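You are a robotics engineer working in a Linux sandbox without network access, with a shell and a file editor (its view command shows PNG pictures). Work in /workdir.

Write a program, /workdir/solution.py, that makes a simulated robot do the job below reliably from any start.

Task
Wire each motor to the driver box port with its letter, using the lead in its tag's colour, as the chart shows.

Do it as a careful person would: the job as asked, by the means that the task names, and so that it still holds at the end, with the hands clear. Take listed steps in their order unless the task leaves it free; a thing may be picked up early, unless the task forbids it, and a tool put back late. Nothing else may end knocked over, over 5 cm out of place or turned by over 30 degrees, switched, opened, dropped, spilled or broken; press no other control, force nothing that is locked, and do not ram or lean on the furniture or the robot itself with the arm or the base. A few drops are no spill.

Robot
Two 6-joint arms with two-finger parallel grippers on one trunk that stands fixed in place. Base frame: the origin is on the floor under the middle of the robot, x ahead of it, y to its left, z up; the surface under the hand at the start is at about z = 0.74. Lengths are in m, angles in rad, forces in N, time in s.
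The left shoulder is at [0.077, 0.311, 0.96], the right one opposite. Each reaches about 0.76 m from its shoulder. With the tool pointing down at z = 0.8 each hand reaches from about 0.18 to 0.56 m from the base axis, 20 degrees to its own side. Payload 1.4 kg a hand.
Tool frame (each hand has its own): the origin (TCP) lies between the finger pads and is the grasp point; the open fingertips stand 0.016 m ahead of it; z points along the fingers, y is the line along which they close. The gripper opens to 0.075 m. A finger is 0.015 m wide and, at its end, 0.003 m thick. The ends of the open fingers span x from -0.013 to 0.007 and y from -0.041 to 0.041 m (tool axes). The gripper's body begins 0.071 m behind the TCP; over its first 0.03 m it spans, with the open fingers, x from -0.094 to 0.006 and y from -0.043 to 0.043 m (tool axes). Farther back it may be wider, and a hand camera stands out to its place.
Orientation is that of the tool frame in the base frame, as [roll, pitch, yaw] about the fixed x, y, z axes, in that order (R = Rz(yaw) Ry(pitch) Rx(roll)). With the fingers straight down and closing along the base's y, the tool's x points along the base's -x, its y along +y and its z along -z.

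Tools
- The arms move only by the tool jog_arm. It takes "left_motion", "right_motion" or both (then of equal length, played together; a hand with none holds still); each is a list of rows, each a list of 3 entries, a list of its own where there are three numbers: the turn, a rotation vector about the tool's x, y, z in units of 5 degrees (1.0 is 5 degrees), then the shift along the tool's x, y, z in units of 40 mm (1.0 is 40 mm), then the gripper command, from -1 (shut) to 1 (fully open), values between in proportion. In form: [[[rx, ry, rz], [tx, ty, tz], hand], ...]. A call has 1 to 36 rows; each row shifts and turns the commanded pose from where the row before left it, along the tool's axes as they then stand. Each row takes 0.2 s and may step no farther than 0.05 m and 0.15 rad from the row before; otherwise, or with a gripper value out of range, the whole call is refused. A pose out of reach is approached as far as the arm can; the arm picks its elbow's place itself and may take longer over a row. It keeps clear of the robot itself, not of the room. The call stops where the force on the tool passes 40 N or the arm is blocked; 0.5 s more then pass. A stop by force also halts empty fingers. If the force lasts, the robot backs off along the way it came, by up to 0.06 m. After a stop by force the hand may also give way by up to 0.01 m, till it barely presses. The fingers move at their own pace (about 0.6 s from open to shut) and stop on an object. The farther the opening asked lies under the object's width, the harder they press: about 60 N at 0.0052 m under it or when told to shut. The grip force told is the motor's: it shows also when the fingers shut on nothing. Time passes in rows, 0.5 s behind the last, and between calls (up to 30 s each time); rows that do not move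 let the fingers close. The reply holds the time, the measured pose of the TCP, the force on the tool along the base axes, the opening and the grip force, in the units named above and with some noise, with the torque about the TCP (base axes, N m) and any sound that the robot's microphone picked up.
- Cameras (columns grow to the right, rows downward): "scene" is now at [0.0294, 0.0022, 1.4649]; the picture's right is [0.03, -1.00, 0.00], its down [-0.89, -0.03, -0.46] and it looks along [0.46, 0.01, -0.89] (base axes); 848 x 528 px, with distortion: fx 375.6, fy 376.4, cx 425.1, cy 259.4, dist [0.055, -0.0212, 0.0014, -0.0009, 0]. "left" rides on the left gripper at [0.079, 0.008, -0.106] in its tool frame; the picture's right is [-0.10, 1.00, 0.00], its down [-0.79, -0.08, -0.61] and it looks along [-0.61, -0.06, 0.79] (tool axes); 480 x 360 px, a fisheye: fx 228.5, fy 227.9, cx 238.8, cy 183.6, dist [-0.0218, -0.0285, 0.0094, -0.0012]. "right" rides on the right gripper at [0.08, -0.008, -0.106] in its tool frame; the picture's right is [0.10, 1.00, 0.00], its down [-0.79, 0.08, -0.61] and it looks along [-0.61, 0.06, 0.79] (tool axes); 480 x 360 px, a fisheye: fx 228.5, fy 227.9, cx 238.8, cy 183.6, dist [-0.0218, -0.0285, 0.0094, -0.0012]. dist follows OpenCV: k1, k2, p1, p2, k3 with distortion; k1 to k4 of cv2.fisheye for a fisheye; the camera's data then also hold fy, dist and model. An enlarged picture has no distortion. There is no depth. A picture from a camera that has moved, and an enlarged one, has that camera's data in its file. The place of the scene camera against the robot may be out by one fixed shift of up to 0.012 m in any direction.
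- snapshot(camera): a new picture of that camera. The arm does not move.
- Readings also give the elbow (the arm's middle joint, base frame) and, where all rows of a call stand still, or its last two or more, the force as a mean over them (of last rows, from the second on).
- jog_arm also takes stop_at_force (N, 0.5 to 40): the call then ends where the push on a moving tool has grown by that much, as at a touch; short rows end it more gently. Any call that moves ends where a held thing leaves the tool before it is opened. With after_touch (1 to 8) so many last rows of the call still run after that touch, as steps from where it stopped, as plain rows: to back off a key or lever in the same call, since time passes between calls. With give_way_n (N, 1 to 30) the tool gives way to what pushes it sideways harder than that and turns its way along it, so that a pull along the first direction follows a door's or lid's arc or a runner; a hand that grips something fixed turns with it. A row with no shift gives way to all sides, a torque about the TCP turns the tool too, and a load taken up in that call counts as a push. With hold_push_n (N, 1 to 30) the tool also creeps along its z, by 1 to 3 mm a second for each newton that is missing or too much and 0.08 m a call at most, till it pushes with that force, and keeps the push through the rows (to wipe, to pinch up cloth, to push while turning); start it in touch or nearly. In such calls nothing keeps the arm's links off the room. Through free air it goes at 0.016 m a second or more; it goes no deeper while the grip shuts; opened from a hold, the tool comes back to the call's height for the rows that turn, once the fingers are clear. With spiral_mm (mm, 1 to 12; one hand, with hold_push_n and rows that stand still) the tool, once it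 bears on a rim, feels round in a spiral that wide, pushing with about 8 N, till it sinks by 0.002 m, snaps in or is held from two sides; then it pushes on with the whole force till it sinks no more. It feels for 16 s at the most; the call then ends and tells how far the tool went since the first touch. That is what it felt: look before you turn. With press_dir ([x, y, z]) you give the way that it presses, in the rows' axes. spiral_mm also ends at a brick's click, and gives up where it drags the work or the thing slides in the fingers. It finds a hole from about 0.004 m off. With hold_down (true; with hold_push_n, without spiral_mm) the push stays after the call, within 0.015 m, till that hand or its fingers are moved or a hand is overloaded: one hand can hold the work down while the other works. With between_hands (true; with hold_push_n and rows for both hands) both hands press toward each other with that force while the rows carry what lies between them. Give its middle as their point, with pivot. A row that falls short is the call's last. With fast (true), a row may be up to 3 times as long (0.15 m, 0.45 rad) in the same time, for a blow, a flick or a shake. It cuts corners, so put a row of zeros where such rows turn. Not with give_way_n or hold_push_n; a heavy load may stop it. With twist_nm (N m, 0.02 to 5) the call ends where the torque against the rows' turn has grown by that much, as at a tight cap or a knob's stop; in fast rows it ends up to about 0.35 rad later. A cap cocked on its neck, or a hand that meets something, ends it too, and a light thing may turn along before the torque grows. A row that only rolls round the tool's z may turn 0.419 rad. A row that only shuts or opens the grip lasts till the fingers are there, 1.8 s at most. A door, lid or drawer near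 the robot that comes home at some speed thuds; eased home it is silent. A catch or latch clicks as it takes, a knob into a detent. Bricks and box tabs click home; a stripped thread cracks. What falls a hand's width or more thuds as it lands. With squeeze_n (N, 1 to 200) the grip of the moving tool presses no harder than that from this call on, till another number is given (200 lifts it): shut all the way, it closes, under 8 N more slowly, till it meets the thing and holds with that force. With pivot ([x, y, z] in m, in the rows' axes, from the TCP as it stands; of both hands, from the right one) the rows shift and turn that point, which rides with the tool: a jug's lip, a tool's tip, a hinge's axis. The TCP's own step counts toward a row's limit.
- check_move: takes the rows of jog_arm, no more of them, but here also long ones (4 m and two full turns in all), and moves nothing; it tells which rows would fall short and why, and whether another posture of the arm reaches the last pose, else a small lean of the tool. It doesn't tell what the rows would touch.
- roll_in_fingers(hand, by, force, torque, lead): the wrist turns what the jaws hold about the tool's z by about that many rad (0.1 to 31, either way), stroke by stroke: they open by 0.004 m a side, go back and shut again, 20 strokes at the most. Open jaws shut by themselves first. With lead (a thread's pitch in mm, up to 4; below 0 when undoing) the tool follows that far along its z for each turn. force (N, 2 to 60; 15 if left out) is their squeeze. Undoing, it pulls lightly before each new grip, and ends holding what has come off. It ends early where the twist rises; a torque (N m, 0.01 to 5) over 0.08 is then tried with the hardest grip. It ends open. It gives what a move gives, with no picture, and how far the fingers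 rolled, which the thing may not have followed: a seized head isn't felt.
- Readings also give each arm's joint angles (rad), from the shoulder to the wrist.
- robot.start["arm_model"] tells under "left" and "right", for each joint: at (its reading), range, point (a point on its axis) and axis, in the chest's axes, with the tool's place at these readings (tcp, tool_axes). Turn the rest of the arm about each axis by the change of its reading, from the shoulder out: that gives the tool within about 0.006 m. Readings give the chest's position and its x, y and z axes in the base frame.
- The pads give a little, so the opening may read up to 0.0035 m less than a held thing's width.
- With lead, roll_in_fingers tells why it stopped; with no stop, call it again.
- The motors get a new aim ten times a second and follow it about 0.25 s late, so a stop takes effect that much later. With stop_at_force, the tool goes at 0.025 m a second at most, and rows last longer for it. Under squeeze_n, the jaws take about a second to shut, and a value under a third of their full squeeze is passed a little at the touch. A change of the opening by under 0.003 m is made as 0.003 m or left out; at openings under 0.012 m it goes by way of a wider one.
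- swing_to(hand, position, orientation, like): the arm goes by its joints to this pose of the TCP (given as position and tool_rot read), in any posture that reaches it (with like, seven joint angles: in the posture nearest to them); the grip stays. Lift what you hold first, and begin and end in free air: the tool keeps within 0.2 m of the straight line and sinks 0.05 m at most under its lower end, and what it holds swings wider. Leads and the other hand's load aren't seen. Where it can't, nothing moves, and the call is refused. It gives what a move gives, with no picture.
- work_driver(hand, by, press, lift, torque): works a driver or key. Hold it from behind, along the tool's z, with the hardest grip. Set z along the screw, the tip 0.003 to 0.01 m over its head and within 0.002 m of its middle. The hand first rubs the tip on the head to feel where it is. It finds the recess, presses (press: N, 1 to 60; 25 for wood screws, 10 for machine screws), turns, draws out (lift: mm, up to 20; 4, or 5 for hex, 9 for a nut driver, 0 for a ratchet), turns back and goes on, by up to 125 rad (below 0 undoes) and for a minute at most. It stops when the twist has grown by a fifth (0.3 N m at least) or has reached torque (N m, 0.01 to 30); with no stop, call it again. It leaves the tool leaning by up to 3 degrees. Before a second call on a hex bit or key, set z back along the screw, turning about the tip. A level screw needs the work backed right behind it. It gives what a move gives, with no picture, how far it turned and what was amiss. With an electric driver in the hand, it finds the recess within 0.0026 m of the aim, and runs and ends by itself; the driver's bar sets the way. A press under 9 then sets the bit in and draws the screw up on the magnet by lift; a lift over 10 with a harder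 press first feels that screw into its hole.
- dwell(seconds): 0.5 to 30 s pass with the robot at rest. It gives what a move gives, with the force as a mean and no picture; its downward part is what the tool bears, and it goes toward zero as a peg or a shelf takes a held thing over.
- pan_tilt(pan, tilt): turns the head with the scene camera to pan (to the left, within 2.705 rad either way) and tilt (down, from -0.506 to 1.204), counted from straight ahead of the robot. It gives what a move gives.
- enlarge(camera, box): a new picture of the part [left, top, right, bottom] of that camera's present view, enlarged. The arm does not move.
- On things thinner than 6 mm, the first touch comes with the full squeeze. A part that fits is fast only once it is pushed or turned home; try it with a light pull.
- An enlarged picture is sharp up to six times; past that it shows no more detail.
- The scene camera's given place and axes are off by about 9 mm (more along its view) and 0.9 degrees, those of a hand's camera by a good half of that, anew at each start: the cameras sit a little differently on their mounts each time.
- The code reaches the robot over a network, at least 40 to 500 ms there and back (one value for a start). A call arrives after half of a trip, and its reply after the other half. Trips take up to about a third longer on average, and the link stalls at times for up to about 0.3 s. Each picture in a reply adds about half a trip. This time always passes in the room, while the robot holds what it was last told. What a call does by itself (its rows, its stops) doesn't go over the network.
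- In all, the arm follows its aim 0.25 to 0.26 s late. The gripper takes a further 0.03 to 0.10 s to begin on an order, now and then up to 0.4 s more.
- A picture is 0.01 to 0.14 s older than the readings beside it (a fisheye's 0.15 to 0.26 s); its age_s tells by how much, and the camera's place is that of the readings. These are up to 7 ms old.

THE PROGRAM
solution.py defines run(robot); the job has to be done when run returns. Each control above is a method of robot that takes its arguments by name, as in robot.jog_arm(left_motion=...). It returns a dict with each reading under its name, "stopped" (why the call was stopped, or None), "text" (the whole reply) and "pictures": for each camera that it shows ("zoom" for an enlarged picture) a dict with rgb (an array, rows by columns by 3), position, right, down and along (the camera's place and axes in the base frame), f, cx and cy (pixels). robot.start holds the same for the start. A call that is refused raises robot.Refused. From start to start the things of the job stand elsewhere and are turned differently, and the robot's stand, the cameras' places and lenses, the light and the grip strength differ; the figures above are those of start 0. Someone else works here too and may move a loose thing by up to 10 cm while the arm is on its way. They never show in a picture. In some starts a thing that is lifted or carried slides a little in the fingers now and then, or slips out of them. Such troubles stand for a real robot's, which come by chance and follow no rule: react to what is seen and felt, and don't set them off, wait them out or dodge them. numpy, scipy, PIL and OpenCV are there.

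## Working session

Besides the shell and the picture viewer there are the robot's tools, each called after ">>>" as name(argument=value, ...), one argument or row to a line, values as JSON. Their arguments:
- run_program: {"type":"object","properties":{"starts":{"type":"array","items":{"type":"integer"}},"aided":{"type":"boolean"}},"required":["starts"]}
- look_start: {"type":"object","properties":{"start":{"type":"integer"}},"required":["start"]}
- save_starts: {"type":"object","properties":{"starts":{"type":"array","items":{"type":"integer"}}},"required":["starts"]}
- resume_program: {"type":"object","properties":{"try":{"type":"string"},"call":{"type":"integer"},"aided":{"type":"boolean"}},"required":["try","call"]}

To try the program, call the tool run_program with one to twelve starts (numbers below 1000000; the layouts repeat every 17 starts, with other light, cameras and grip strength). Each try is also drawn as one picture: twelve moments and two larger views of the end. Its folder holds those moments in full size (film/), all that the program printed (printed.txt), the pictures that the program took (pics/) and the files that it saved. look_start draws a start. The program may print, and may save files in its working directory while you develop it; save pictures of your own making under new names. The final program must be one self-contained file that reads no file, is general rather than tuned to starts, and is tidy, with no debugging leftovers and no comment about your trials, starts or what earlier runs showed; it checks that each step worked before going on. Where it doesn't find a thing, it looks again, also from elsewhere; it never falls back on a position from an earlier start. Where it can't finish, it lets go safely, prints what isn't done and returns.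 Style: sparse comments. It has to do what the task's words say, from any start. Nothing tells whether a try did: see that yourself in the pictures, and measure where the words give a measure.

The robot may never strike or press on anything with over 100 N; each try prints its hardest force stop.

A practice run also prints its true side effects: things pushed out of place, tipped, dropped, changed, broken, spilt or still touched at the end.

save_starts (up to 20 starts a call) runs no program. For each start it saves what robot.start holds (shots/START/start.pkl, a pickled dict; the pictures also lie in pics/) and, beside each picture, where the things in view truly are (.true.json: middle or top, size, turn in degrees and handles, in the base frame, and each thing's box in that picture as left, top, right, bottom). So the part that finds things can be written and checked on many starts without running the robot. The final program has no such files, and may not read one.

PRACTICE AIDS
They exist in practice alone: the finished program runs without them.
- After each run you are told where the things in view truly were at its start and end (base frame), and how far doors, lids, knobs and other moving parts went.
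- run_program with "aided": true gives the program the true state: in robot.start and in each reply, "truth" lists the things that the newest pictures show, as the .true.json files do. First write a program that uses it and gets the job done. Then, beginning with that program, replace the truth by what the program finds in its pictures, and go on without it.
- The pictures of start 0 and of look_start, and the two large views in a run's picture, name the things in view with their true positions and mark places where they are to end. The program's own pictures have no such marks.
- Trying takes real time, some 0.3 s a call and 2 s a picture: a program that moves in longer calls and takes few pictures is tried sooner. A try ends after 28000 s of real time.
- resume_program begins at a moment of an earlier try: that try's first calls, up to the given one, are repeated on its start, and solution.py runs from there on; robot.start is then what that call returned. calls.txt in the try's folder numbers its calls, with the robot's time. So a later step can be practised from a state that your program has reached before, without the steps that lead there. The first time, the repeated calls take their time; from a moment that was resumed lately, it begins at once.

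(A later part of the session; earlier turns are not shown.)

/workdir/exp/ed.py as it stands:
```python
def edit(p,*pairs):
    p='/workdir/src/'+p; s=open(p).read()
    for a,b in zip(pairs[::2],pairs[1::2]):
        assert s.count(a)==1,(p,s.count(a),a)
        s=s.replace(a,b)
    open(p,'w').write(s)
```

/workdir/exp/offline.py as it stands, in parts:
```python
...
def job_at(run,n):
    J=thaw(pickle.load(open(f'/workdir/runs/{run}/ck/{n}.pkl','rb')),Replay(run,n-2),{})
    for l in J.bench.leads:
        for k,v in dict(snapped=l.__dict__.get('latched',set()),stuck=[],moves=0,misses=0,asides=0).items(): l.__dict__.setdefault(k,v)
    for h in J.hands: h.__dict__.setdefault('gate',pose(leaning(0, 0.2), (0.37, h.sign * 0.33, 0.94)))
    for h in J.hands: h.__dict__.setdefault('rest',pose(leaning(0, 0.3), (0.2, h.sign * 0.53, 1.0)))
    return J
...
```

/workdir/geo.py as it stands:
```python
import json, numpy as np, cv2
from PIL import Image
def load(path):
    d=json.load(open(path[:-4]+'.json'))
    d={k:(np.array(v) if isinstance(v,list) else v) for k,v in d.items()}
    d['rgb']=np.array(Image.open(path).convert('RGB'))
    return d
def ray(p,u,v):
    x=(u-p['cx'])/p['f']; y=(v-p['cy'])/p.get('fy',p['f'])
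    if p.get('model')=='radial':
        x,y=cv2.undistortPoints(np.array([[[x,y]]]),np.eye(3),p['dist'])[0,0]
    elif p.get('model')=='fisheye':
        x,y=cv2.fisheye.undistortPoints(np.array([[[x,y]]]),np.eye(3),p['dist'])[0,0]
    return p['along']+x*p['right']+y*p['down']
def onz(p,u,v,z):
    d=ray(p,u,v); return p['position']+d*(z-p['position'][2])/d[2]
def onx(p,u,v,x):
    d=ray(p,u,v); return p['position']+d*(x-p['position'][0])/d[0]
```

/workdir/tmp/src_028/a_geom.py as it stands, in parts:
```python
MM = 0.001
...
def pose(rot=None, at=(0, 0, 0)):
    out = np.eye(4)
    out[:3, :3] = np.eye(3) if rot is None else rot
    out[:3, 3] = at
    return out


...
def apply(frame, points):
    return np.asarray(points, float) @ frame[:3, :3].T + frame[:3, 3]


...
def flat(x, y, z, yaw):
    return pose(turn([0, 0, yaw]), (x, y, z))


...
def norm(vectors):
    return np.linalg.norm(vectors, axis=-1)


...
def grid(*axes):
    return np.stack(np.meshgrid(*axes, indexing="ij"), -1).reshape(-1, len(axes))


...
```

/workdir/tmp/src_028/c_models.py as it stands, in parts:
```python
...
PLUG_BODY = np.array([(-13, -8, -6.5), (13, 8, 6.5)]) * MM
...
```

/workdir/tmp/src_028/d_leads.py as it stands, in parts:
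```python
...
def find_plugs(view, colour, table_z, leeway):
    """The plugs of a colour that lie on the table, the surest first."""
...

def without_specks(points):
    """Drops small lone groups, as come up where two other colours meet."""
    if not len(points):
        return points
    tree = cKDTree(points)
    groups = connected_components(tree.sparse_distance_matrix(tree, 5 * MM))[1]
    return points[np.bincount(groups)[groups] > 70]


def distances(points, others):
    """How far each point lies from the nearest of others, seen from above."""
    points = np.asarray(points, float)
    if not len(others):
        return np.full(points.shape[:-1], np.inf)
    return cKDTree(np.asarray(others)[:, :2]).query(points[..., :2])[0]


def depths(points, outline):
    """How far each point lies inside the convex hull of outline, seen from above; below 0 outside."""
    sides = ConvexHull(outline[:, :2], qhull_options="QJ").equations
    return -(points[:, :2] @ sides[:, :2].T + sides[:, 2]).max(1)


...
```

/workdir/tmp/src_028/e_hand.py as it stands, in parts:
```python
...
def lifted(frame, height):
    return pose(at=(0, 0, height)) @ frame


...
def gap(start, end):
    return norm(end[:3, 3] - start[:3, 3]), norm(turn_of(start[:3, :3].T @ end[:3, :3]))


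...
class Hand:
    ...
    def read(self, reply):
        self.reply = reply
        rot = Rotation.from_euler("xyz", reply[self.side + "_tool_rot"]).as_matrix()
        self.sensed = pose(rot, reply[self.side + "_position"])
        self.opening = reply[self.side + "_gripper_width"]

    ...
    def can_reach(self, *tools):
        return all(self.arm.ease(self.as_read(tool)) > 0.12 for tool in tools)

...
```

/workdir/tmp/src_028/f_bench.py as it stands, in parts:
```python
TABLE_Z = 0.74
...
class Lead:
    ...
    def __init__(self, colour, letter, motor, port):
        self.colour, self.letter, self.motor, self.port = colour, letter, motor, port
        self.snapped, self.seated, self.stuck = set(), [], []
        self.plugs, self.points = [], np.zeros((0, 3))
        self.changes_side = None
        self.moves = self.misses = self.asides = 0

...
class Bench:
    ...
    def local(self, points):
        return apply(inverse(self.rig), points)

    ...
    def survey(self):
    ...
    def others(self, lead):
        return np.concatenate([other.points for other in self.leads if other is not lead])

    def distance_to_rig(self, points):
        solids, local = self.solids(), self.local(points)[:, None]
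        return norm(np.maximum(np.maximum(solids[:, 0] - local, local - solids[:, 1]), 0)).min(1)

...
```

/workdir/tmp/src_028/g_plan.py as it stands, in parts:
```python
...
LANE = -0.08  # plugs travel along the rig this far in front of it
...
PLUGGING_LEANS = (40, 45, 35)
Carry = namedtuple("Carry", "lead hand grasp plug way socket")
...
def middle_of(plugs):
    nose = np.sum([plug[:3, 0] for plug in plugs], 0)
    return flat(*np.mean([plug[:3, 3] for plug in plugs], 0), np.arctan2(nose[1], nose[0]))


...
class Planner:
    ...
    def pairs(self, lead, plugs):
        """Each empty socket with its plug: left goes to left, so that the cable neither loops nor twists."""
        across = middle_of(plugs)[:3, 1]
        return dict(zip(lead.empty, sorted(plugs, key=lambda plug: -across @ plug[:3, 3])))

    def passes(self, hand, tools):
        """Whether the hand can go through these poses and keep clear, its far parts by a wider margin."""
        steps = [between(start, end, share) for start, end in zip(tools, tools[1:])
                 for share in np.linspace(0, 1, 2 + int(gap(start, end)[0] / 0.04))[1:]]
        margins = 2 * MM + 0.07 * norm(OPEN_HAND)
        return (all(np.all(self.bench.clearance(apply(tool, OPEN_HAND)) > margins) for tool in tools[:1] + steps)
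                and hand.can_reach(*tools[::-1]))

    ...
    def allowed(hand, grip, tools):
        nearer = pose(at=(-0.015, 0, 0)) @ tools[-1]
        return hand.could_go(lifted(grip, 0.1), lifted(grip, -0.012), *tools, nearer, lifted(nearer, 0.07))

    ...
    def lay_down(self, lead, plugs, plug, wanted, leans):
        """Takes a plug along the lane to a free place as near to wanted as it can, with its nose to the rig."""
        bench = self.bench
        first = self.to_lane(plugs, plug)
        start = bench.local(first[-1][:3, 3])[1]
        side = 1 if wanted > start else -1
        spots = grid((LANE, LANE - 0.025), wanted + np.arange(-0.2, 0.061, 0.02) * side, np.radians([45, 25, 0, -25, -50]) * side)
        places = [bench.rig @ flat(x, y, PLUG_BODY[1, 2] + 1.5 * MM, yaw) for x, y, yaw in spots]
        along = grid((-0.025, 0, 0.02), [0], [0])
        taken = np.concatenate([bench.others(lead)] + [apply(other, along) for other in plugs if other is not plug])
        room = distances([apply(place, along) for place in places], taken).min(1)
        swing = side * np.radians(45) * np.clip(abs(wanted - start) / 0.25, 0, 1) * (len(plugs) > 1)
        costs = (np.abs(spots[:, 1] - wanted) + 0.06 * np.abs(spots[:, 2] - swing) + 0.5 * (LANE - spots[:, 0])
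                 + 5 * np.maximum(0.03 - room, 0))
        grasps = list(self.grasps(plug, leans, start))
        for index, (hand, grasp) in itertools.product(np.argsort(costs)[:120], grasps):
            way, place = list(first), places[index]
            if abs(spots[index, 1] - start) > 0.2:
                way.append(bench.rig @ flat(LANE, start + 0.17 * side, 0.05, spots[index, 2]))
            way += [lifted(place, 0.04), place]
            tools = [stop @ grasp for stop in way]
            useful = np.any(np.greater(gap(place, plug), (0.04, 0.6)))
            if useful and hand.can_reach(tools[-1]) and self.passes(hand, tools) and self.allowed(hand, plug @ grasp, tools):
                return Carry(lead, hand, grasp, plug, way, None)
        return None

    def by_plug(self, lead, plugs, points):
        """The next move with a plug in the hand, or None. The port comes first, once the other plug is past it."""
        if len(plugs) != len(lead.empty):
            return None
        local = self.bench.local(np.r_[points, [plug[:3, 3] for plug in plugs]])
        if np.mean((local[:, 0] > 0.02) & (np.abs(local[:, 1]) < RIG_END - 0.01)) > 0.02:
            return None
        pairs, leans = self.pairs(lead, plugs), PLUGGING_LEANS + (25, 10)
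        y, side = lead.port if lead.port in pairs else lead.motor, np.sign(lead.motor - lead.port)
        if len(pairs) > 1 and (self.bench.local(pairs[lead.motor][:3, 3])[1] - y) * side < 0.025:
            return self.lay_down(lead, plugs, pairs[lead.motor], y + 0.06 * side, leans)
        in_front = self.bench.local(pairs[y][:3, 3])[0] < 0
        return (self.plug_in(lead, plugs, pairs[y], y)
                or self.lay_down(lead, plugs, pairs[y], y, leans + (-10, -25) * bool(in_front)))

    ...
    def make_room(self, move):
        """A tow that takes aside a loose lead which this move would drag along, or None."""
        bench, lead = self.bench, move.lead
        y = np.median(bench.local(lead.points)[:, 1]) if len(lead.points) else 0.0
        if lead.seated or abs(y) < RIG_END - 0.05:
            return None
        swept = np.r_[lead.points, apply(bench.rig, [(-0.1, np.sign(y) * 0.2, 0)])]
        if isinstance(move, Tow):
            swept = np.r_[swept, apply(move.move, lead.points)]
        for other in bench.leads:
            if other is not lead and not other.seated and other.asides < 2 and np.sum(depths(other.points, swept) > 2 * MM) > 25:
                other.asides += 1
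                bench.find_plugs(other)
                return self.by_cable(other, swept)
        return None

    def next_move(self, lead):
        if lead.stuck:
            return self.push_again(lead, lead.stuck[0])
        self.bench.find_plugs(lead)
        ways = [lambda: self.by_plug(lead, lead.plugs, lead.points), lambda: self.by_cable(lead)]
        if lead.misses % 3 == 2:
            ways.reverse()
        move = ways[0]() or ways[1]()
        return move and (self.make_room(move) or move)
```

View /workdir/tmp/a.png

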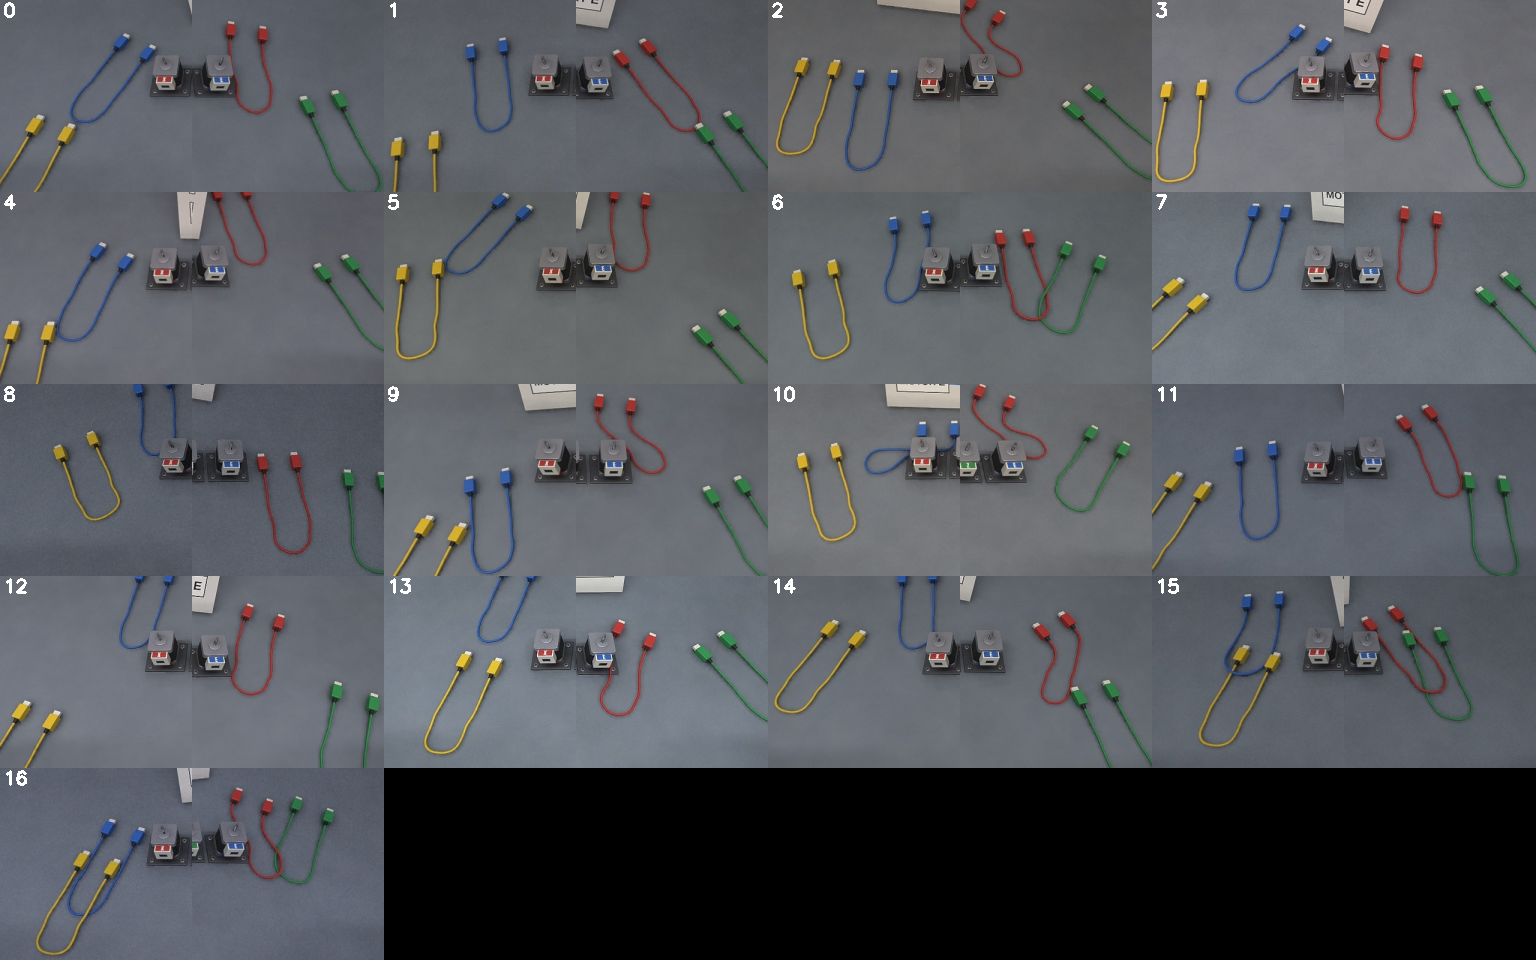

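```bash
cd /workdir; python3 - <<'E'
import cv2,numpy as np,glob
ims=[]
for r,boxes in (('027_start15',[(130,330,380,540),(130,330,330,490)]),('027_start16',[(150,380,300,500),(110,290,300,470)])):
    ck=sorted(int(f.split('/')[-1][:-4]) for f in glob.glob(f'runs/{r}/ck/*.pkl'))[0]
    for n,(t,b,l,rr) in zip((ck-1,ck),boxes):
        a=cv2.imread(f'runs/{r}/p/{n:04d}_scene.jpg')[t:b,l:rr]
        ims.append(cv2.resize(a,None,fx=420/a.shape[0],fy=420/a.shape[0],interpolation=cv2.INTER_CUBIC)[:420])
cv2.imwrite('tmp/a.png',np.hstack(ims))
E
N=9 python3 exp/brief.py 028_start32;N=9 python3 exp/brief.py 028_start33
```

```text
028_start32 
#17 24s TOW green r  (-71,-391,162°)>(-140,-568,-170°)
#31 46s TOW green r  (-155,-514,-122°)>(-206,-574,-114°)
#44 68s CARRY red r None (2,-350,40°)>(-80,79,45°)
#60 92s CARRY red r 0.019 (-33,-203,-44°)>(-58,19,0°) t(0,0) 11N:-1S/-4
#98 137s CARRY green r -0.057 (-108,-120,64°)>(-58,-57,0°) t(0,0) 11N:-1S/-3
#136 182s CARRY green r -0.142 (-94,-260,-61°)>(-58,-142,0°) t(-1,0) 11N:-3S/-4
#168 222s TOW yellow l  (-126,399,-152°)>(-148,526,179°)
#181 243s TOW yellow l  (-157,519,-167°)>(-207,579,-165°) ...(7 more)
028_start33 
#17 21s TOW green r  (-38,-340,99°)>(-121,-546,156°)
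#31 44s TOW red r  (-23,-270,-132°)>(-154,-379,-105°)
#44 64s CARRY red r None (-8,-293,-3°)>(-80,79,45°)
#60 85s CARRY red r 0.019 (-31,-143,-48°)>(-58,19,0°) t(-1,0) 11N:1S/-1
#96 125s TOW yellow l  (-144,411,-168°)>(-153,579,156°)
#109 144s CARRY blue l None (56,279,-18°)>(-80,-99,-45°)
#128 170s CARRY blue r -0.019 (-50,165,45°)>(-58,-19,0°) t(-1,0) 11N:0S/-2
#160 208s CARRY red l 0.22 (-58,95,17°)>(-58,220,0°) t(0,0) 11N:0S/-1 ...(6 more)
```

View /workdir/tmp/a.png

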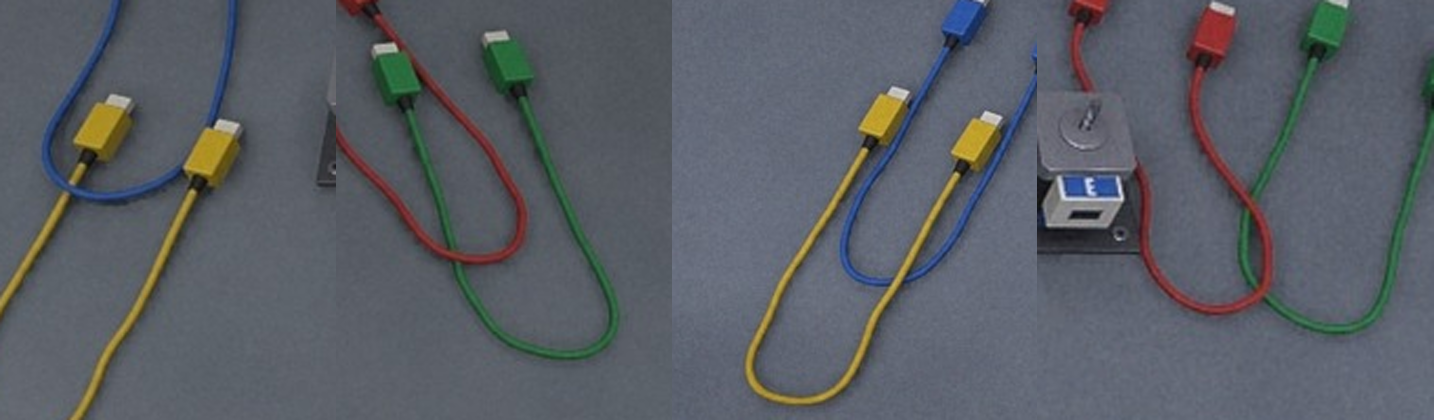

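```bash
cd /workdir; ls runs/027_start15/ck | sort -n | head -6 | tr '\n' ' '; N=6 python3 exp/brief.py 027_start15; python3 exp/t14.py 028_start32:17 028_start32:31 028_start32:44 028_start32:60 028_start32:168 028_start32:181 028_start33:17 028_start33:31 028_start23:17 028_start23:30 028_start23:44 028_start23:60 >/dev/null
```

```text
17.pkl 30.pkl 42.pkl 53.pkl 65.pkl 81.pkl 027_start15 
#17 22s TOW green r  (-72,-331,-155°)>(-202,-107,161°)
#30 45s TOW green l  (-210,-104,180°)>(-195,-16,159°)
#42 68s TOW red r  (-76,-195,-172°)>(-51,-152,172°)
#53 86s TOW red r  (-66,-180,-175°)>(-167,-322,-125°)
#65 106s CARRY red r None (-14,-268,18°)>(-80,79,45°) ...(17 more)
```

View /workdir/tmp/a.png

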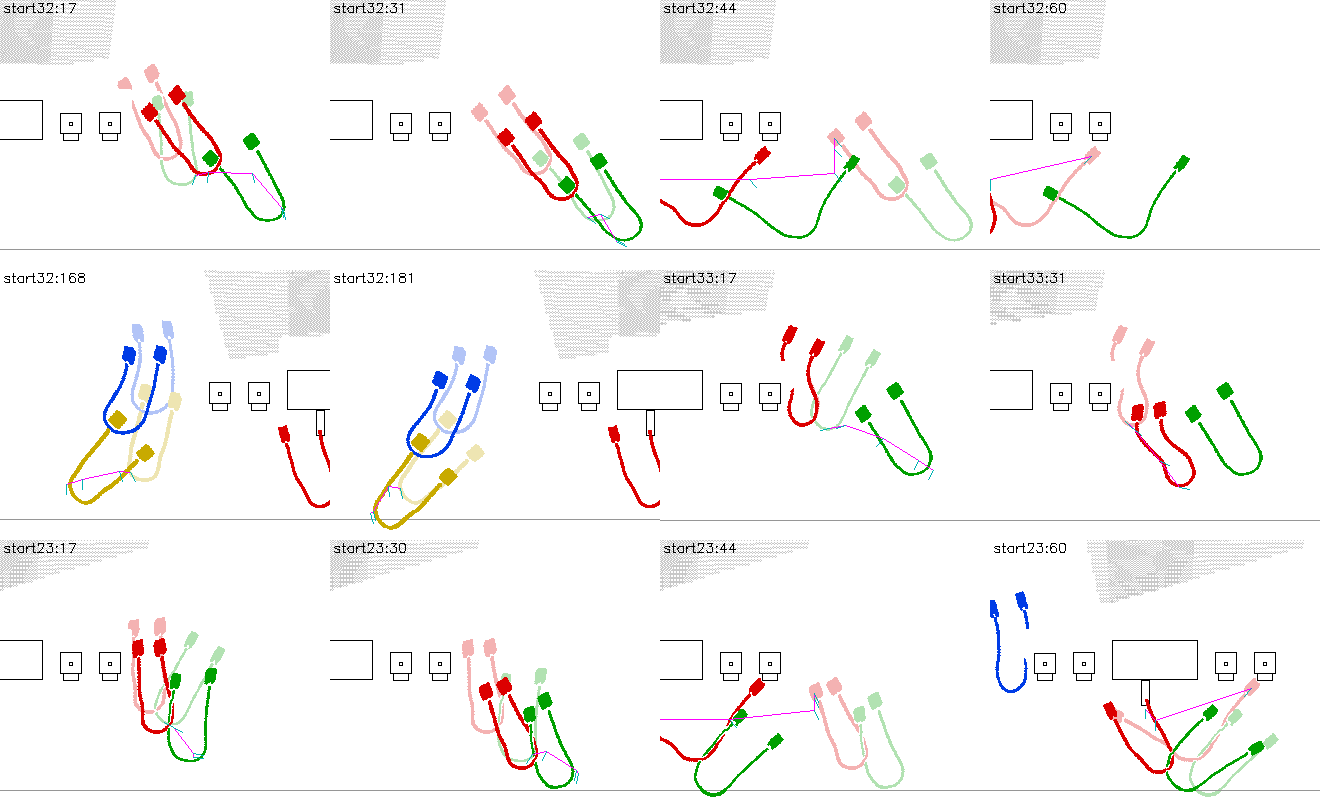

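```bash
cd /workdir; cat exp/lib.py; cat src/c_models.py | head -60; grep -n "def only" -A14 src/*.py | head -40;  grep -n "def tint" -A14 src/*.py | head -30; grep -n "def pixel_box" -A10 src/*.py
```

```text
import sys; sys.path.insert(0,'/workdir')
import geo, pickle, glob, time, json
for f in sorted(glob.glob('/workdir/src/*.py')): exec(compile(open(f).read(),f,'exec'))
from PIL import Image
np.set_printoptions(precision=4,suppress=True,linewidth=200)
def overlay(view,model,frame,gain=1.3,scale=1):
    im=cv2.resize(np.clip(view.rgb*gain+view.blocked[...,None]*[0,0,40],0,255).astype('u1'),None,fx=scale,fy=scale,interpolation=cv2.INTER_CUBIC)
    for e,l in model(apply(inverse(frame),view.eye)):
        if not len(e.rows): continue
        t=Trace(view,frame,e,l)
        if not len(t.points): continue
        off,st,step=t.search(1)
        for p,o,s,k in zip(t.pixels,off,st,step): cv2.circle(im,tuple(np.round(((p+0.5)*scale-0.5)*16).astype(int)),18,(0,255,255) if abs(o/k)<1.5 and s>7 else (255,0,255),-1,cv2.LINE_AA,4)
    return im
def tile(ims,out,cols=4):
    h=max(i.shape[0] for i in ims); w=max(i.shape[1] for i in ims); rows=(len(ims)+cols-1)//cols
    W=np.zeros((h*rows,w*cols,3),'u1')
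    for k,i in enumerate(ims): W[(k//cols)*h:(k//cols)*h+i.shape[0],(k%cols)*w:(k%cols)*w+i.shape[1]]=i
    Image.fromarray(W).save(out)
def eul(T): return np.degrees(Rotation.from_matrix(T[:3,:3]).as_euler('xyz')).round(2)
def replies(run):
    out=[]
    with open(f'/workdir/runs/{run}/replies.pkl','rb') as f:
        while True:
            try: out.append(pickle.load(f))
            except EOFError: return out
def sensed_of(r,side): return pose(Rotation.from_euler('xyz',r[side+'_tool_rot']).as_matrix(),r[side+'_position'])
def plot(series,size=(320,260),lines=False,title=''):
    im=np.full((size[1],size[0],3),255,'u1'); xs=np.concatenate([s[0] for s in series]); ys=np.concatenate([s[1] for s in series])
    lo=np.array([xs.min(),ys.min()]); hi=np.array([xs.max(),ys.max()])+1e-9
    def P(x,y): return (int(8+(x-lo[0])/(hi[0]-lo[0])*(size[0]-16)),int(size[1]-8-(y-lo[1])/(hi[1]-lo[1])*(size[1]-30)))
    cv2.line(im,P(0,lo[1]),P(0,hi[1]),(200,200,200)); cv2.line(im,P(lo[0],0),P(hi[0],0),(200,200,200))
    for s,c in zip(series,[(220,0,0),(0,0,220),(0,150,0),(200,150,0),(150,0,150),(0,150,150)]):
        pts=[P(x,y) for x,y in zip(s[0],s[1])]
        for p in pts: cv2.circle(im,p,2,c,-1)
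        if lines: cv2.polylines(im,[np.array(pts)],False,c)
    cv2.putText(im,'%s x %.1f..%.1f y %.2f..%.2f'%(title,lo[0],hi[0],lo[1],hi[1]),(3,12),0,0.4,(0,0,0)); cv2.rectangle(im,(0,0),(size[0]-1,size[1]-1),(0,0,0))
    return im
# Rig frame: the origin is on the table under the middle of the row of ports, x points into the box.
PORT_Y = np.array([57, 19, -19, -57]) * MM
MOTOR_Y = np.array([220, 142, -142, -220]) * MM
SOCKET_Z = 36 * MM
BOX = np.array([(1.2, -85.3, 1.5), (79.5, 85.3, 75.2)]) * MM
SOCKET_BLOCK = np.array([(0, -14.1, 24.2), (13.1, 14.1, 47.9)]) * MM
MOTOR_BODY = np.array([(12.6, -21, 0), (54, 21, 57)]) * MM
MOTOR_PLATE = np.array([(0.3, -36, 0), (60.4, 36, 3.25)]) * MM
MOTOR_SHAFT = np.array([(30, -3, 57), (36, 3, 81)]) * MM
TAG_Z = 49 * MM
LABEL_STROKES = np.array([48.4, 31.1, 19.4, 9.8, 2.7, -4.45, -13.35, -19.85, -29.55]) * MM
FRONT = np.array([-1.0, 0.0, 0.0])

# Outlines of the letters, in hundredths of their height.
GLYPHS = {
    "X": [(-25, 100), (-6, 100), (-1, 65), (4, 100), (24, 100), (15, 53), (26, 0), (6, 0), (-1, 38), (-8, 0),
          (-27, 0), (-17, 53)],
    "Y": [(-26, 100), (-7, 100), (-1, 65), (5, 100), (25, 100), (8, 32), (8, 0), (-10, 0), (-10, 32)],
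    "Z": [(-21, 100), (21, 100), (21, 84), (-3, 18), (20, 18), (20, 0), (-23, 0), (-23, 18), (-1, 82), (-21, 82)],
    "E": [(-21, 100), (20, 100), (20, 82), (-1, 82), (-1, 61), (19, 61), (19, 42), (-1, 42), (-1, 19), (21, 19),
          (21, 0), (-21, 0)],
}

# Plug frame: the origin is the middle of the body, x points along the nose.
PLUG_BODY = np.array([(-13, -8, -6.5), (13, 8, 6.5)]) * MM
PLUG_NOSE = np.array([(13, -5.8, -2.65), (21, 5.8, 2.65)]) * MM
PLUG_CONE = np.array([(-21, -2.8, -2.8), (-13, 2.8, 2.8)]) * MM
PLUG_TAIL = np.array([(-30, -1.6, -1.6), (-21, 1.6, 1.6)]) * MM
CABLE_RADIUS = 2 * MM

# Tool frame: the corner of the fingers that comes lowest when the tool leans forward.
APEX = np.array([6, 0, 15]) * MM
FULL_OPENING = 0.075


def at_y(box, y):
    return box + (0, y, 0)


RIG_SOLIDS = np.array([BOX] + [at_y(part, y) for y in MOTOR_Y for part in (SOCKET_BLOCK, MOTOR_BODY, MOTOR_SHAFT)])


def upright_rectangle(x, y, z, half_width, half_height):
    return [(x, y + a * half_width, z + b * half_height) for a, b in ((-1, -1), (1, -1), (1, 1), (-1, 1))]


def level_rectangle(near, far, y, half_width, z):
    return [(near, y - half_width, z), (far, y - half_width, z), (far, y + half_width, z), (near, y + half_width, z)]


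def vent_slots():
    return [level_rectangle(40.1 * MM, 70.65 * MM, (59.3 - 8.86 * i) * MM, 2.1 * MM, BOX[1, 2]) for i in range(14)]


def top_letter(letter, y):
    return [((5.5 + 0.217 * v) * MM, y - 0.217 * u * MM, BOX[1, 2]) for u, v in GLYPHS[letter]]


class RigModel:
    """The edges of the driver box and the four motors; letters are those over the ports, once known."""
src/a_geom.py:136:    def only(self, colour):
src/a_geom.py-137-        """This view with whatever has another lead's colour blocked."""
src/a_geom.py-138-        view = copy.copy(self)
src/a_geom.py-139-        others = np.max([self.tint(other) for other in COLOURS if other != colour], 0) > 0.5
src/a_geom.py-140-        view.blocked = np.maximum(self.blocked, cv2.dilate(others.astype(np.float32), np.ones((3, 3))))
src/a_geom.py-141-        return view
src/a_geom.py-142-
src/a_geom.py-143-    def slope(self, name, blur):
src/a_geom.py-144-        blur = max(blur, 1.0)
src/a_geom.py-145-        smooth = cv2.GaussianBlur(self.layer(name), (0, 0), blur)
src/a_geom.py-146-        slope = np.dstack([cv2.Sobel(smooth, cv2.CV_32F, 1, 0), cv2.Sobel(smooth, cv2.CV_32F, 0, 1)]) * blur / 3
src/a_geom.py-147-        return slope * (self.blocked < 0.01)[..., None]
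src/a_geom.py-148-
src/a_geom.py-149-
src/a_geom.py-150-def sample(image, pixels):
src/a_geom.py:129:    def tint(self, colour):
src/a_geom.py-130-        """From 0 to 1: how surely each pixel has this colour."""
src/a_geom.py-131-        if (colour,) not in self.layers:
src/a_geom.py-132-            smooth = cv2.GaussianBlur(self.rgb, (0, 0), 0.7)
src/a_geom.py-133-            self.layers[colour,] = np.clip((colour_strength(smooth, colour) / (smooth.max(2) + 20) - 0.14) / 0.16, 0, 1)
src/a_geom.py-134-        return self.layers[colour,]
src/a_geom.py-135-
src/a_geom.py-136-    def only(self, colour):
src/a_geom.py-137-        """This view with whatever has another lead's colour blocked."""
src/a_geom.py-138-        view = copy.copy(self)
src/a_geom.py-139-        others = np.max([self.tint(other) for other in COLOURS if other != colour], 0) > 0.5
src/a_geom.py-140-        view.blocked = np.maximum(self.blocked, cv2.dilate(others.astype(np.float32), np.ones((3, 3))))
src/a_geom.py-141-        return view
src/a_geom.py-142-
src/a_geom.py-143-    def slope(self, name, blur):
src/d_scene.py:1:def pixel_box(view, points, margin=0):
src/d_scene.py-2-    pixels = view.project(points)
src/d_scene.py-3-    low = np.clip(pixels.min(0) - margin, 0, view.size - 12)
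src/d_scene.py-4-    high = np.clip(pixels.max(0) + margin, low + 12, view.size)
src/d_scene.py-5-    return [int(round(value)) for value in (*low, *high)]
src/d_scene.py-6-
src/d_scene.py-7-
src/d_scene.py-8-def top_view(view, image, frame, xs, ys, z):
src/d_scene.py-9-    """The picture as it would lie on a level plane of frame; rows run along x, columns along y."""
src/d_scene.py-10-    points = apply(frame, grid(xs, ys, [z]))
src/d_scene.py-11-    return sample(image, view.project(points).reshape(len(xs), len(ys), 2))
```

```bash
cd /workdir; cat > exp/t30.py <<'E'
exec(open('/workdir/exp/offline.py').read())
note=lambda *a:None
def pieces(points,link):
    tree=cKDTree(points); g=connected_components(tree.sparse_distance_matrix(tree,link))[1]
    return [points[g==k] for k in np.flatnonzero(np.bincount(g)>15)]
for a in sys.argv[1:]:
    run,n=a.split(':'); J=job_at(run,int(n)); J.bench.survey(); b=J.bench; out=''
    for l in b.leads:
        ps=pieces(l.points,3*MM)
        for p,q in itertools.combinations(ps,2):
            d=distances(p,q)
            if d.min()<0.012:
                e=distances(q,p); mid=(p[d<d.min()+MM].mean(0)+q[e<e.min()+MM].mean(0))/2
                o=distances(mid,b.others(l))
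                if o<5*MM: out+=' %s gap%.1f at(%d,%d) other %.1f;'%(l.colour,d.min()*1000,*b.local(mid)[:2]*1000,o*1000)
        out+=' [%s %d]'%(l.colour[0],len(ps))
    print(a,out)
E
python3 exp/t30.py 028_start23:17 028_start40:17 027_start6:17 028_start32:17 027_start15:17 028_start33:17 027_start16:17 028_start23:30 028_start23:44 028_start23:60 028_start32:31 028_start32:44 028_start32:60 028_start32:181 027_start1:17 027_start14:17
```

```text
028_start23:17  red gap11.7 at(-9,-329) other 0.9; [r 2] [y 1] green gap10.4 at(-61,-310) other 0.7; [g 2] [b 2]
028_start40:17  red gap3.4 at(-61,-311) other 4.4; red gap11.6 at(-8,-330) other 0.6; [r 3] [y 1] green gap9.7 at(-60,-311) other 1.5; [g 2] [b 2]
027_start6:17  [r 2] [y 1] green gap10.1 at(-61,-310) other 0.4; [g 2] [b 2]
028_start32:17  [r 4] yellow gap5.9 at(0,378) other 0.0; [y 4] green gap11.9 at(-35,-323) other 0.0; [g 4] [b 2]
027_start15:17  [r 4] yellow gap6.4 at(-1,376) other 0.7; [y 2] [g 4] [b 2]
028_start33:17  red gap3.6 at(-19,-306) other 4.8; [r 4] [y 2] green gap10.0 at(-19,-307) other 1.4; [g 3] blue gap10.0 at(-94,343) other 0.3; [b 4]
027_start16:17  [r 3] [y 2] green gap10.0 at(-19,-307) other 1.3; [g 5] blue gap9.8 at(-96,343) other 0.6; [b 4]
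028_start23:30  [r 4] [y 1] [g 4] [b 2]
028_start23:44  [r 4] [y 1] [g 4] [b 2]
028_start23:60  [r 3] [y 1] [g 4] [b 2]
028_start32:31  [r 3] yellow gap6.5 at(-1,376) other 0.6; [y 4] [g 3] [b 2]
028_start32:44  [r 3] yellow gap6.8 at(0,378) other 0.3; [y 4] green gap11.7 at(-104,-488) other 0.3; [g 3] [b 2]
028_start32:60  [r 2] yellow gap5.9 at(0,377) other 0.5; [y 4] green gap10.3 at(-113,-135) other 0.5; [g 3] [b 2]
028_start32:181  [r 2] yellow gap11.0 at(-34,438) other 0.5; [y 3] [g 1] [b 3]
027_start1:17  [r 4] [y 1] [g 3] [b 1]
027_start14:17  [r 3] [y 3] [g 3] [b 2]
```

```bash
cd /workdir; sed -i 's/d.min()<0.012/d.min()<0.03/' exp/t30.py; python3 exp/t30.py 027_start6:17 027_start15:17 028_start33:17 027_start16:17 028_start23:30 028_start23:44 028_start23:60 028_start40:30 028_start40:44 027_start6:29 027_start6:70 028_start32:31 028_start32:44 028_start32:60 028_start32:181 028_start32:194| cut -c1-220; python3 - <<'E'
import cv2,numpy as np
ims=[]
for r,n,(t,b,l,rr) in (('028_start23',30,(130,400,290,500)),('028_start23',44,(170,440,330,560)),('028_start40',44,(170,440,330,560)),('028_start23',60,(170,440,60,330))):
    a=cv2.imread(f'runs/{r}/p/{n:04d}_scene.jpg')[t:b,l:rr]
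    ims.append(cv2.resize(a,None,fx=420/a.shape[0],fy=420/a.shape[0],interpolation=cv2.INTER_CUBIC)[:420])
cv2.imwrite('tmp/a.png',np.hstack(ims))
E
```

```text
027_start6:17  red gap12.7 at(-8,-330) other 0.3; [r 2] [y 1] green gap10.1 at(-61,-310) other 0.4; [g 2] [b 2]
027_start15:17  red gap15.2 at(86,-326) other 4.6; [r 4] yellow gap6.4 at(-1,376) other 0.7; [y 2] green gap12.0 at(-35,-322) other 1.2; [g 4] blue gap30.0 at(23,320) other 0.5; [b 2]
028_start33:17  red gap3.6 at(-19,-306) other 4.8; [r 4] [y 2] green gap10.0 at(-19,-307) other 1.4; green gap14.5 at(27,-312) other 1.1; [g 3] blue gap10.0 at(-94,343) other 0.3; [b 4]
027_start16:17  [r 3] [y 2] green gap10.0 at(-19,-307) other 1.3; green gap13.6 at(27,-311) other 1.0; [g 5] blue gap9.8 at(-96,343) other 0.6; [b 4]
028_start23:30  red gap15.8 at(-43,-342) other 0.0; [r 4] [y 1] green gap15.6 at(-89,-338) other 0.3; [g 4] [b 2]
028_start23:44  red gap14.7 at(-109,-402) other 0.3; [r 4] [y 1] green gap13.8 at(-158,-409) other 0.4; [g 4] [b 2]
028_start23:60  red gap18.2 at(-100,-130) other 0.5; [r 3] [y 1] green gap13.9 at(-157,-83) other 0.2; [g 4] [b 2]
028_start40:30  red gap14.9 at(-38,-343) other 0.6; [r 3] [y 1] green gap13.4 at(-88,-338) other 0.3; [g 4] [b 2]
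028_start40:44  red gap18.2 at(-92,-406) other 0.5; [r 4] [y 1] green gap12.6 at(-138,-417) other 0.6; green gap6.7 at(-67,-400) other 4.9; [g 4] [b 2]
027_start6:29  red gap14.6 at(-39,-345) other 0.5; [r 3] [y 1] green gap14.4 at(-88,-341) other 0.5; green gap6.1 at(-16,-347) other 4.8; [g 4] [b 2]
027_start6:70  red gap16.8 at(-99,-405) other 0.0; [r 4] [y 1] green gap13.7 at(-149,-414) other 0.6; [g 4] [b 2]
028_start32:31  [r 3] yellow gap6.5 at(-1,376) other 0.6; [y 4] green gap12.1 at(-49,-436) other 0.6; [g 3] blue gap27.7 at(24,320) other 0.3; [b 2]
028_start32:44  [r 3] yellow gap6.8 at(0,378) other 0.3; [y 4] green gap11.7 at(-104,-488) other 0.3; [g 3] blue gap27.7 at(25,321) other 0.3; [b 2]
028_start32:60  [r 2] yellow gap5.9 at(0,377) other 0.5; [y 4] green gap10.3 at(-113,-135) other 0.5; [g 3] blue gap27.7 at(25,321) other 0.3; [b 2]
028_start32:181  [r 2] yellow gap11.0 at(-34,438) other 0.5; [y 3] [g 1] [b 3]
028_start32:194  [r 2] yellow gap11.0 at(-81,492) other 1.0; [y 3] [g 1] [b 3]
```

View /workdir/tmp/a.png

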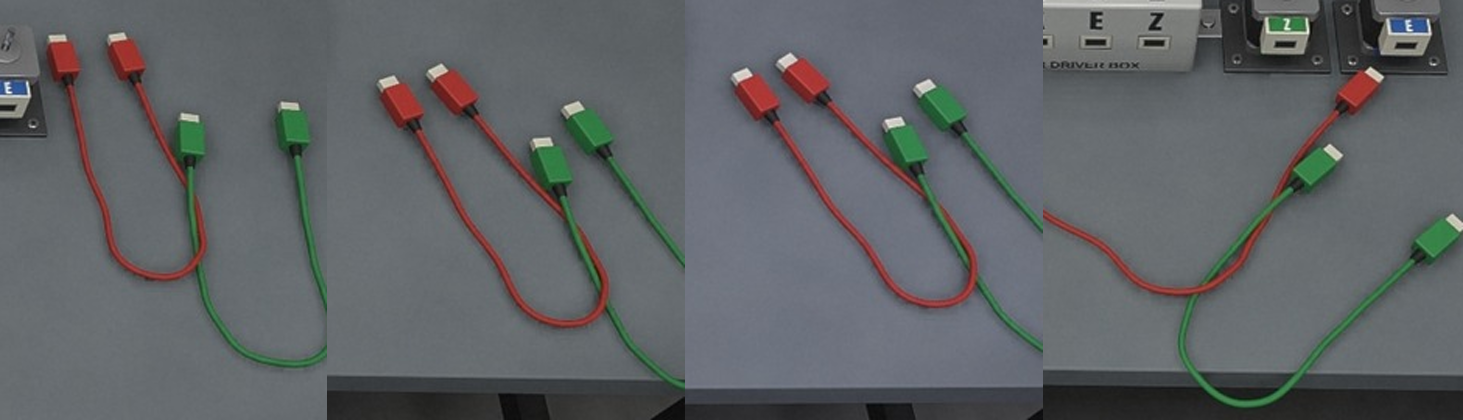

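```bash
cd /workdir; cat exp/ed.py; cat > /tmp/e.py <<'E'
exec(open('exp/ed.py').read())
edit('d_leads.py','''def without_specks(points):
    """Drops small lone groups, as come up where two other colours meet."""
    if not len(points):
        return points
    tree = cKDTree(points)
    groups = connected_components(tree.sparse_distance_matrix(tree, 5 * MM))[1]
    return points[np.bincount(groups)[groups] > 70]
''','''def pieces(points, link=3 * MM, least=15):
    """The connected groups of more than so many points."""
    if not len(points):
        return []
    tree = cKDTree(points)
    groups = connected_components(tree.sparse_distance_matrix(tree, link))[1]
    return [points[groups == group] for group in np.flatnonzero(np.bincount(groups) > least)]


def without_specks(points):
    """Drops small lone groups, as come up where two other colours meet."""
    return np.concatenate(pieces(points, 5 * MM, 70) + [points[:0]])
''','''def depths(points, outline):''','''def underpasses(points, over):
    """The places where a cable is broken in the picture because another lies across it."""
    found = []
    for pair in itertools.combinations(pieces(points), 2):
        ends = np.array([piece[np.argmin(distances(piece, rest))] for piece, rest in (pair, pair[::-1])])
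        if norm(ends[0] - ends[1]) < 0.022 and distances(ends.mean(0), over) < 2.5 * MM:
            found.append(ends.mean(0))
    return found


def depths(points, outline):''')
edit('g_plan.py','''        grasps = list(self.grasps(plug, leans, start))
        for index, (hand, grasp) in itertools.product(np.argsort(costs)[:120], grasps):
            way, place = list(first), places[index]
            if abs(spots[index, 1] - start) > 0.2:
                way.append(bench.rig @ flat(LANE, start + 0.17 * side, 0.05, spots[index, 2]))
            way += [lifted(place, 0.04), place]
            tools = [stop @ grasp for stop in way]
            useful = np.any(np.greater(gap(place, plug), (0.04, 0.6)))
            if useful and hand.can_reach(tools[-1]) and self.passes(hand, tools) and self.allowed(hand, plug @ grasp, tools):
                return Carry(lead, hand, grasp, plug, way, None)
        return None
''','''        ways = []
        for index in np.argsort(costs)[:120]:
            place, (_, y, yaw) = places[index], spots[index]
            via = [bench.rig @ flat(LANE, start + 0.17 * side, 0.05, yaw)] if abs(y - start) > 0.2 else []
            if np.any(np.greater(gap(place, plug), (0.04, 0.6))):
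                ways.append(first + via + [lifted(place, 0.04), place])
        return self.first_open(lead, plug, ways, leans)

    def first_open(self, lead, plug, ways, leans):
        """The first of these ways along which a hand can take the plug."""
        grasps = list(self.grasps(plug, leans, self.bench.local(plug[:3, 3])[1]))
        for way, (hand, grasp) in itertools.product(ways, grasps):
            tools = [stop @ grasp for stop in way]
            if hand.can_reach(tools[-1]) and self.passes(hand, tools) and self.allowed(hand, plug @ grasp, tools):
                return Carry(lead, hand, grasp, plug, way, None)
        return None

    def loose_others(self, lead):
        return [other for other in self.bench.leads if other is not lead and not other.seated and len(other.points) > 100]

    def clasps(self, top, below):
        """The ends of top that come out from under the other lead and then lie over it, with where they come out."""
        for pivot, over in itertools.product(underpasses(top.points, below.points), underpasses(below.points, top.points)):
            for piece in pieces(top.points):
                if distances(pivot, piece) < 0.012 and distances(over, piece) < 3 * MM:
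                    self.bench.find_plugs(top)
                    yield from ((len(piece), top, below, plug, pivot) for plug in top.plugs
                                if distances(apply(plug, (-0.024, 0, 0)), piece) < 6 * MM)

    def unclasp(self, lead):
        """Where two loose leads are twisted round each other, lifts the upper plug over, into the other's bend."""
        found = [clasp for other in self.loose_others(lead) if not lead.seated
                 for clasp in (*self.clasps(lead, other), *self.clasps(other, lead))]
        if not found or lead.unclasped > 3:
            return None
        _, top, below, plug, pivot = min(found, key=lambda clasp: clasp[0])
        length, (dx, dy, _) = norm(plug[:3, 3] - pivot), plug[:3, 3] - pivot
        options = []
        for share, yaw in grid(np.linspace(0.6, 1, 5), np.arctan2(dy, dx) + np.radians(np.arange(-80, 81, 4))):
            place = flat(*pivot[:2], TABLE_Z + PLUG_BODY[1, 2] + 1.5 * MM, yaw) @ pose(at=(share * length, 0, 0))
            body = apply(place, grid((-0.03, -0.015, 0, 0.02), [0], [0]))
            room = min(distances(body, self.bench.others(top)).min(), self.bench.distance_to_rig(body).min() - 0.01, 0.025)
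            if depths(body[:3], below.points).min() > 0 and room > 8 * MM:
                options.append((room - 0.03 * abs(share - 0.85), [lifted(plug, 0.025), lifted(place, 0.025), place]))
        ways = [way for _, way in sorted(options, key=lambda option: -option[0])[:20]]
        move = self.first_open(top, plug, ways, PLUGGING_LEANS + (25, 10))
        lead.unclasped += move is not None
        return move

    def holds_down(self, lead, other):
        """Whether a plug of the other lead lies inside this one's bend, with its cable leading out beneath."""
        if not underpasses(other.points, lead.points):
            return False
        self.bench.find_plugs(other)
        return any(depths(plug[None, :3, 3], lead.points)[0] > 0 for plug in other.plugs)
''','''        if len(pairs) > 1 and (self.bench.local(pairs[lead.motor][:3, 3])[1] - y) * side < 0.025:
''','''        if len(pairs) > 1 and lead.steps < 4 and any(self.holds_down(lead, other) for other in self.loose_others(lead)):
            return self.step_over(lead, plugs, leans)
        if len(pairs) > 1 and (self.bench.local(pairs[lead.motor][:3, 3])[1] - y) * side < 0.025:
''','''    def by_plug(self, lead, plugs, points):''','''    def step_over(self, lead, plugs, leans):
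        """Walks a lead inward by its two plugs in turn, so that it is lifted off another and does not drag it."""
        inward = -np.sign(self.bench.local(middle_of(plugs)[:3, 3])[1])
        outer, inner = sorted(plugs, key=lambda plug: inward * self.bench.local(plug[:3, 3])[1])
        behind, ahead = (self.bench.local(plug[:3, 3])[1] for plug in (outer, inner))
        if abs(ahead - behind) < 0.1:
            return self.lay_down(lead, plugs, inner, ahead + 0.11 * inward, leans)
        return self.lay_down(lead, plugs, outer, ahead - 0.05 * inward, leans)

    def by_plug(self, lead, plugs, points):''','''        for other in bench.leads:
            if other is not lead and not other.seated and other.asides < 2 and np.sum(depths(other.points, swept) > 2 * MM) > 25:
''','''        for other in self.loose_others(lead):
            if other.asides < 2 and np.sum(depths(other.points, swept) > 2 * MM) > 25 and not self.holds_down(lead, other):
''','''        self.bench.find_plugs(lead)
        ways =''','''        move = self.unclasp(lead)
        if move:
            return move
        self.bench.find_plugs(lead)
        ways =''')
edit('f_bench.py','self.moves = self.misses = self.asides = 0','self.moves = self.misses = self.asides = self.unclasped = self.steps = 0')
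E
python3 /tmp/e.py; sed -i 's/misses=0,asides=0)/misses=0,asides=0,unclasped=0,steps=0)/' exp/offline.py; python3 exp/t7.py 028_start23:17 028_start40:17 028_start23:44 028_start32:17 028_start32:44 028_start32:168:blue 028_start32:194:blue 028_start33:17
```

```text
def edit(p,*pairs):
    p='/workdir/src/'+p; s=open(p).read()
    for a,b in zip(pairs[::2],pairs[1::2]):
        assert s.count(a)==1,(p,s.count(a),a)
        s=s.replace(a,b)
    open(p,'w').write(s)
start23:17 red 2 CARRY green right lean 40 None (75,-379,-28)>(44,-293,9) 1.6s
start40:17 red 2 CARRY green right lean 40 None (76,-379,-29)>(44,-293,9) 1.5s
start23:44 red 2 CARRY green right lean 40 None (-72,-396,6)>(-102,-367,36) 2.6s
start32:17 red 2 TOW red right (-26,-355,148)>(-148,-399,144) 2.5s
start32:44 red 2 CARRY red right lean 40 None (2,-349,39)>(-79,-239,25) 2.2s
start32:168:blue blue 2 CARRY blue left lean 40 None (156,321,7)>(-80,211,-24) 4.5s
start32:194:blue blue 2 CARRY blue left lean 40 None (49,371,-23)>(-80,261,-24) 3.2s
start33:17 red 2 TOW green right (-33,-350,122)>(-118,-556,178) 4.8s
```

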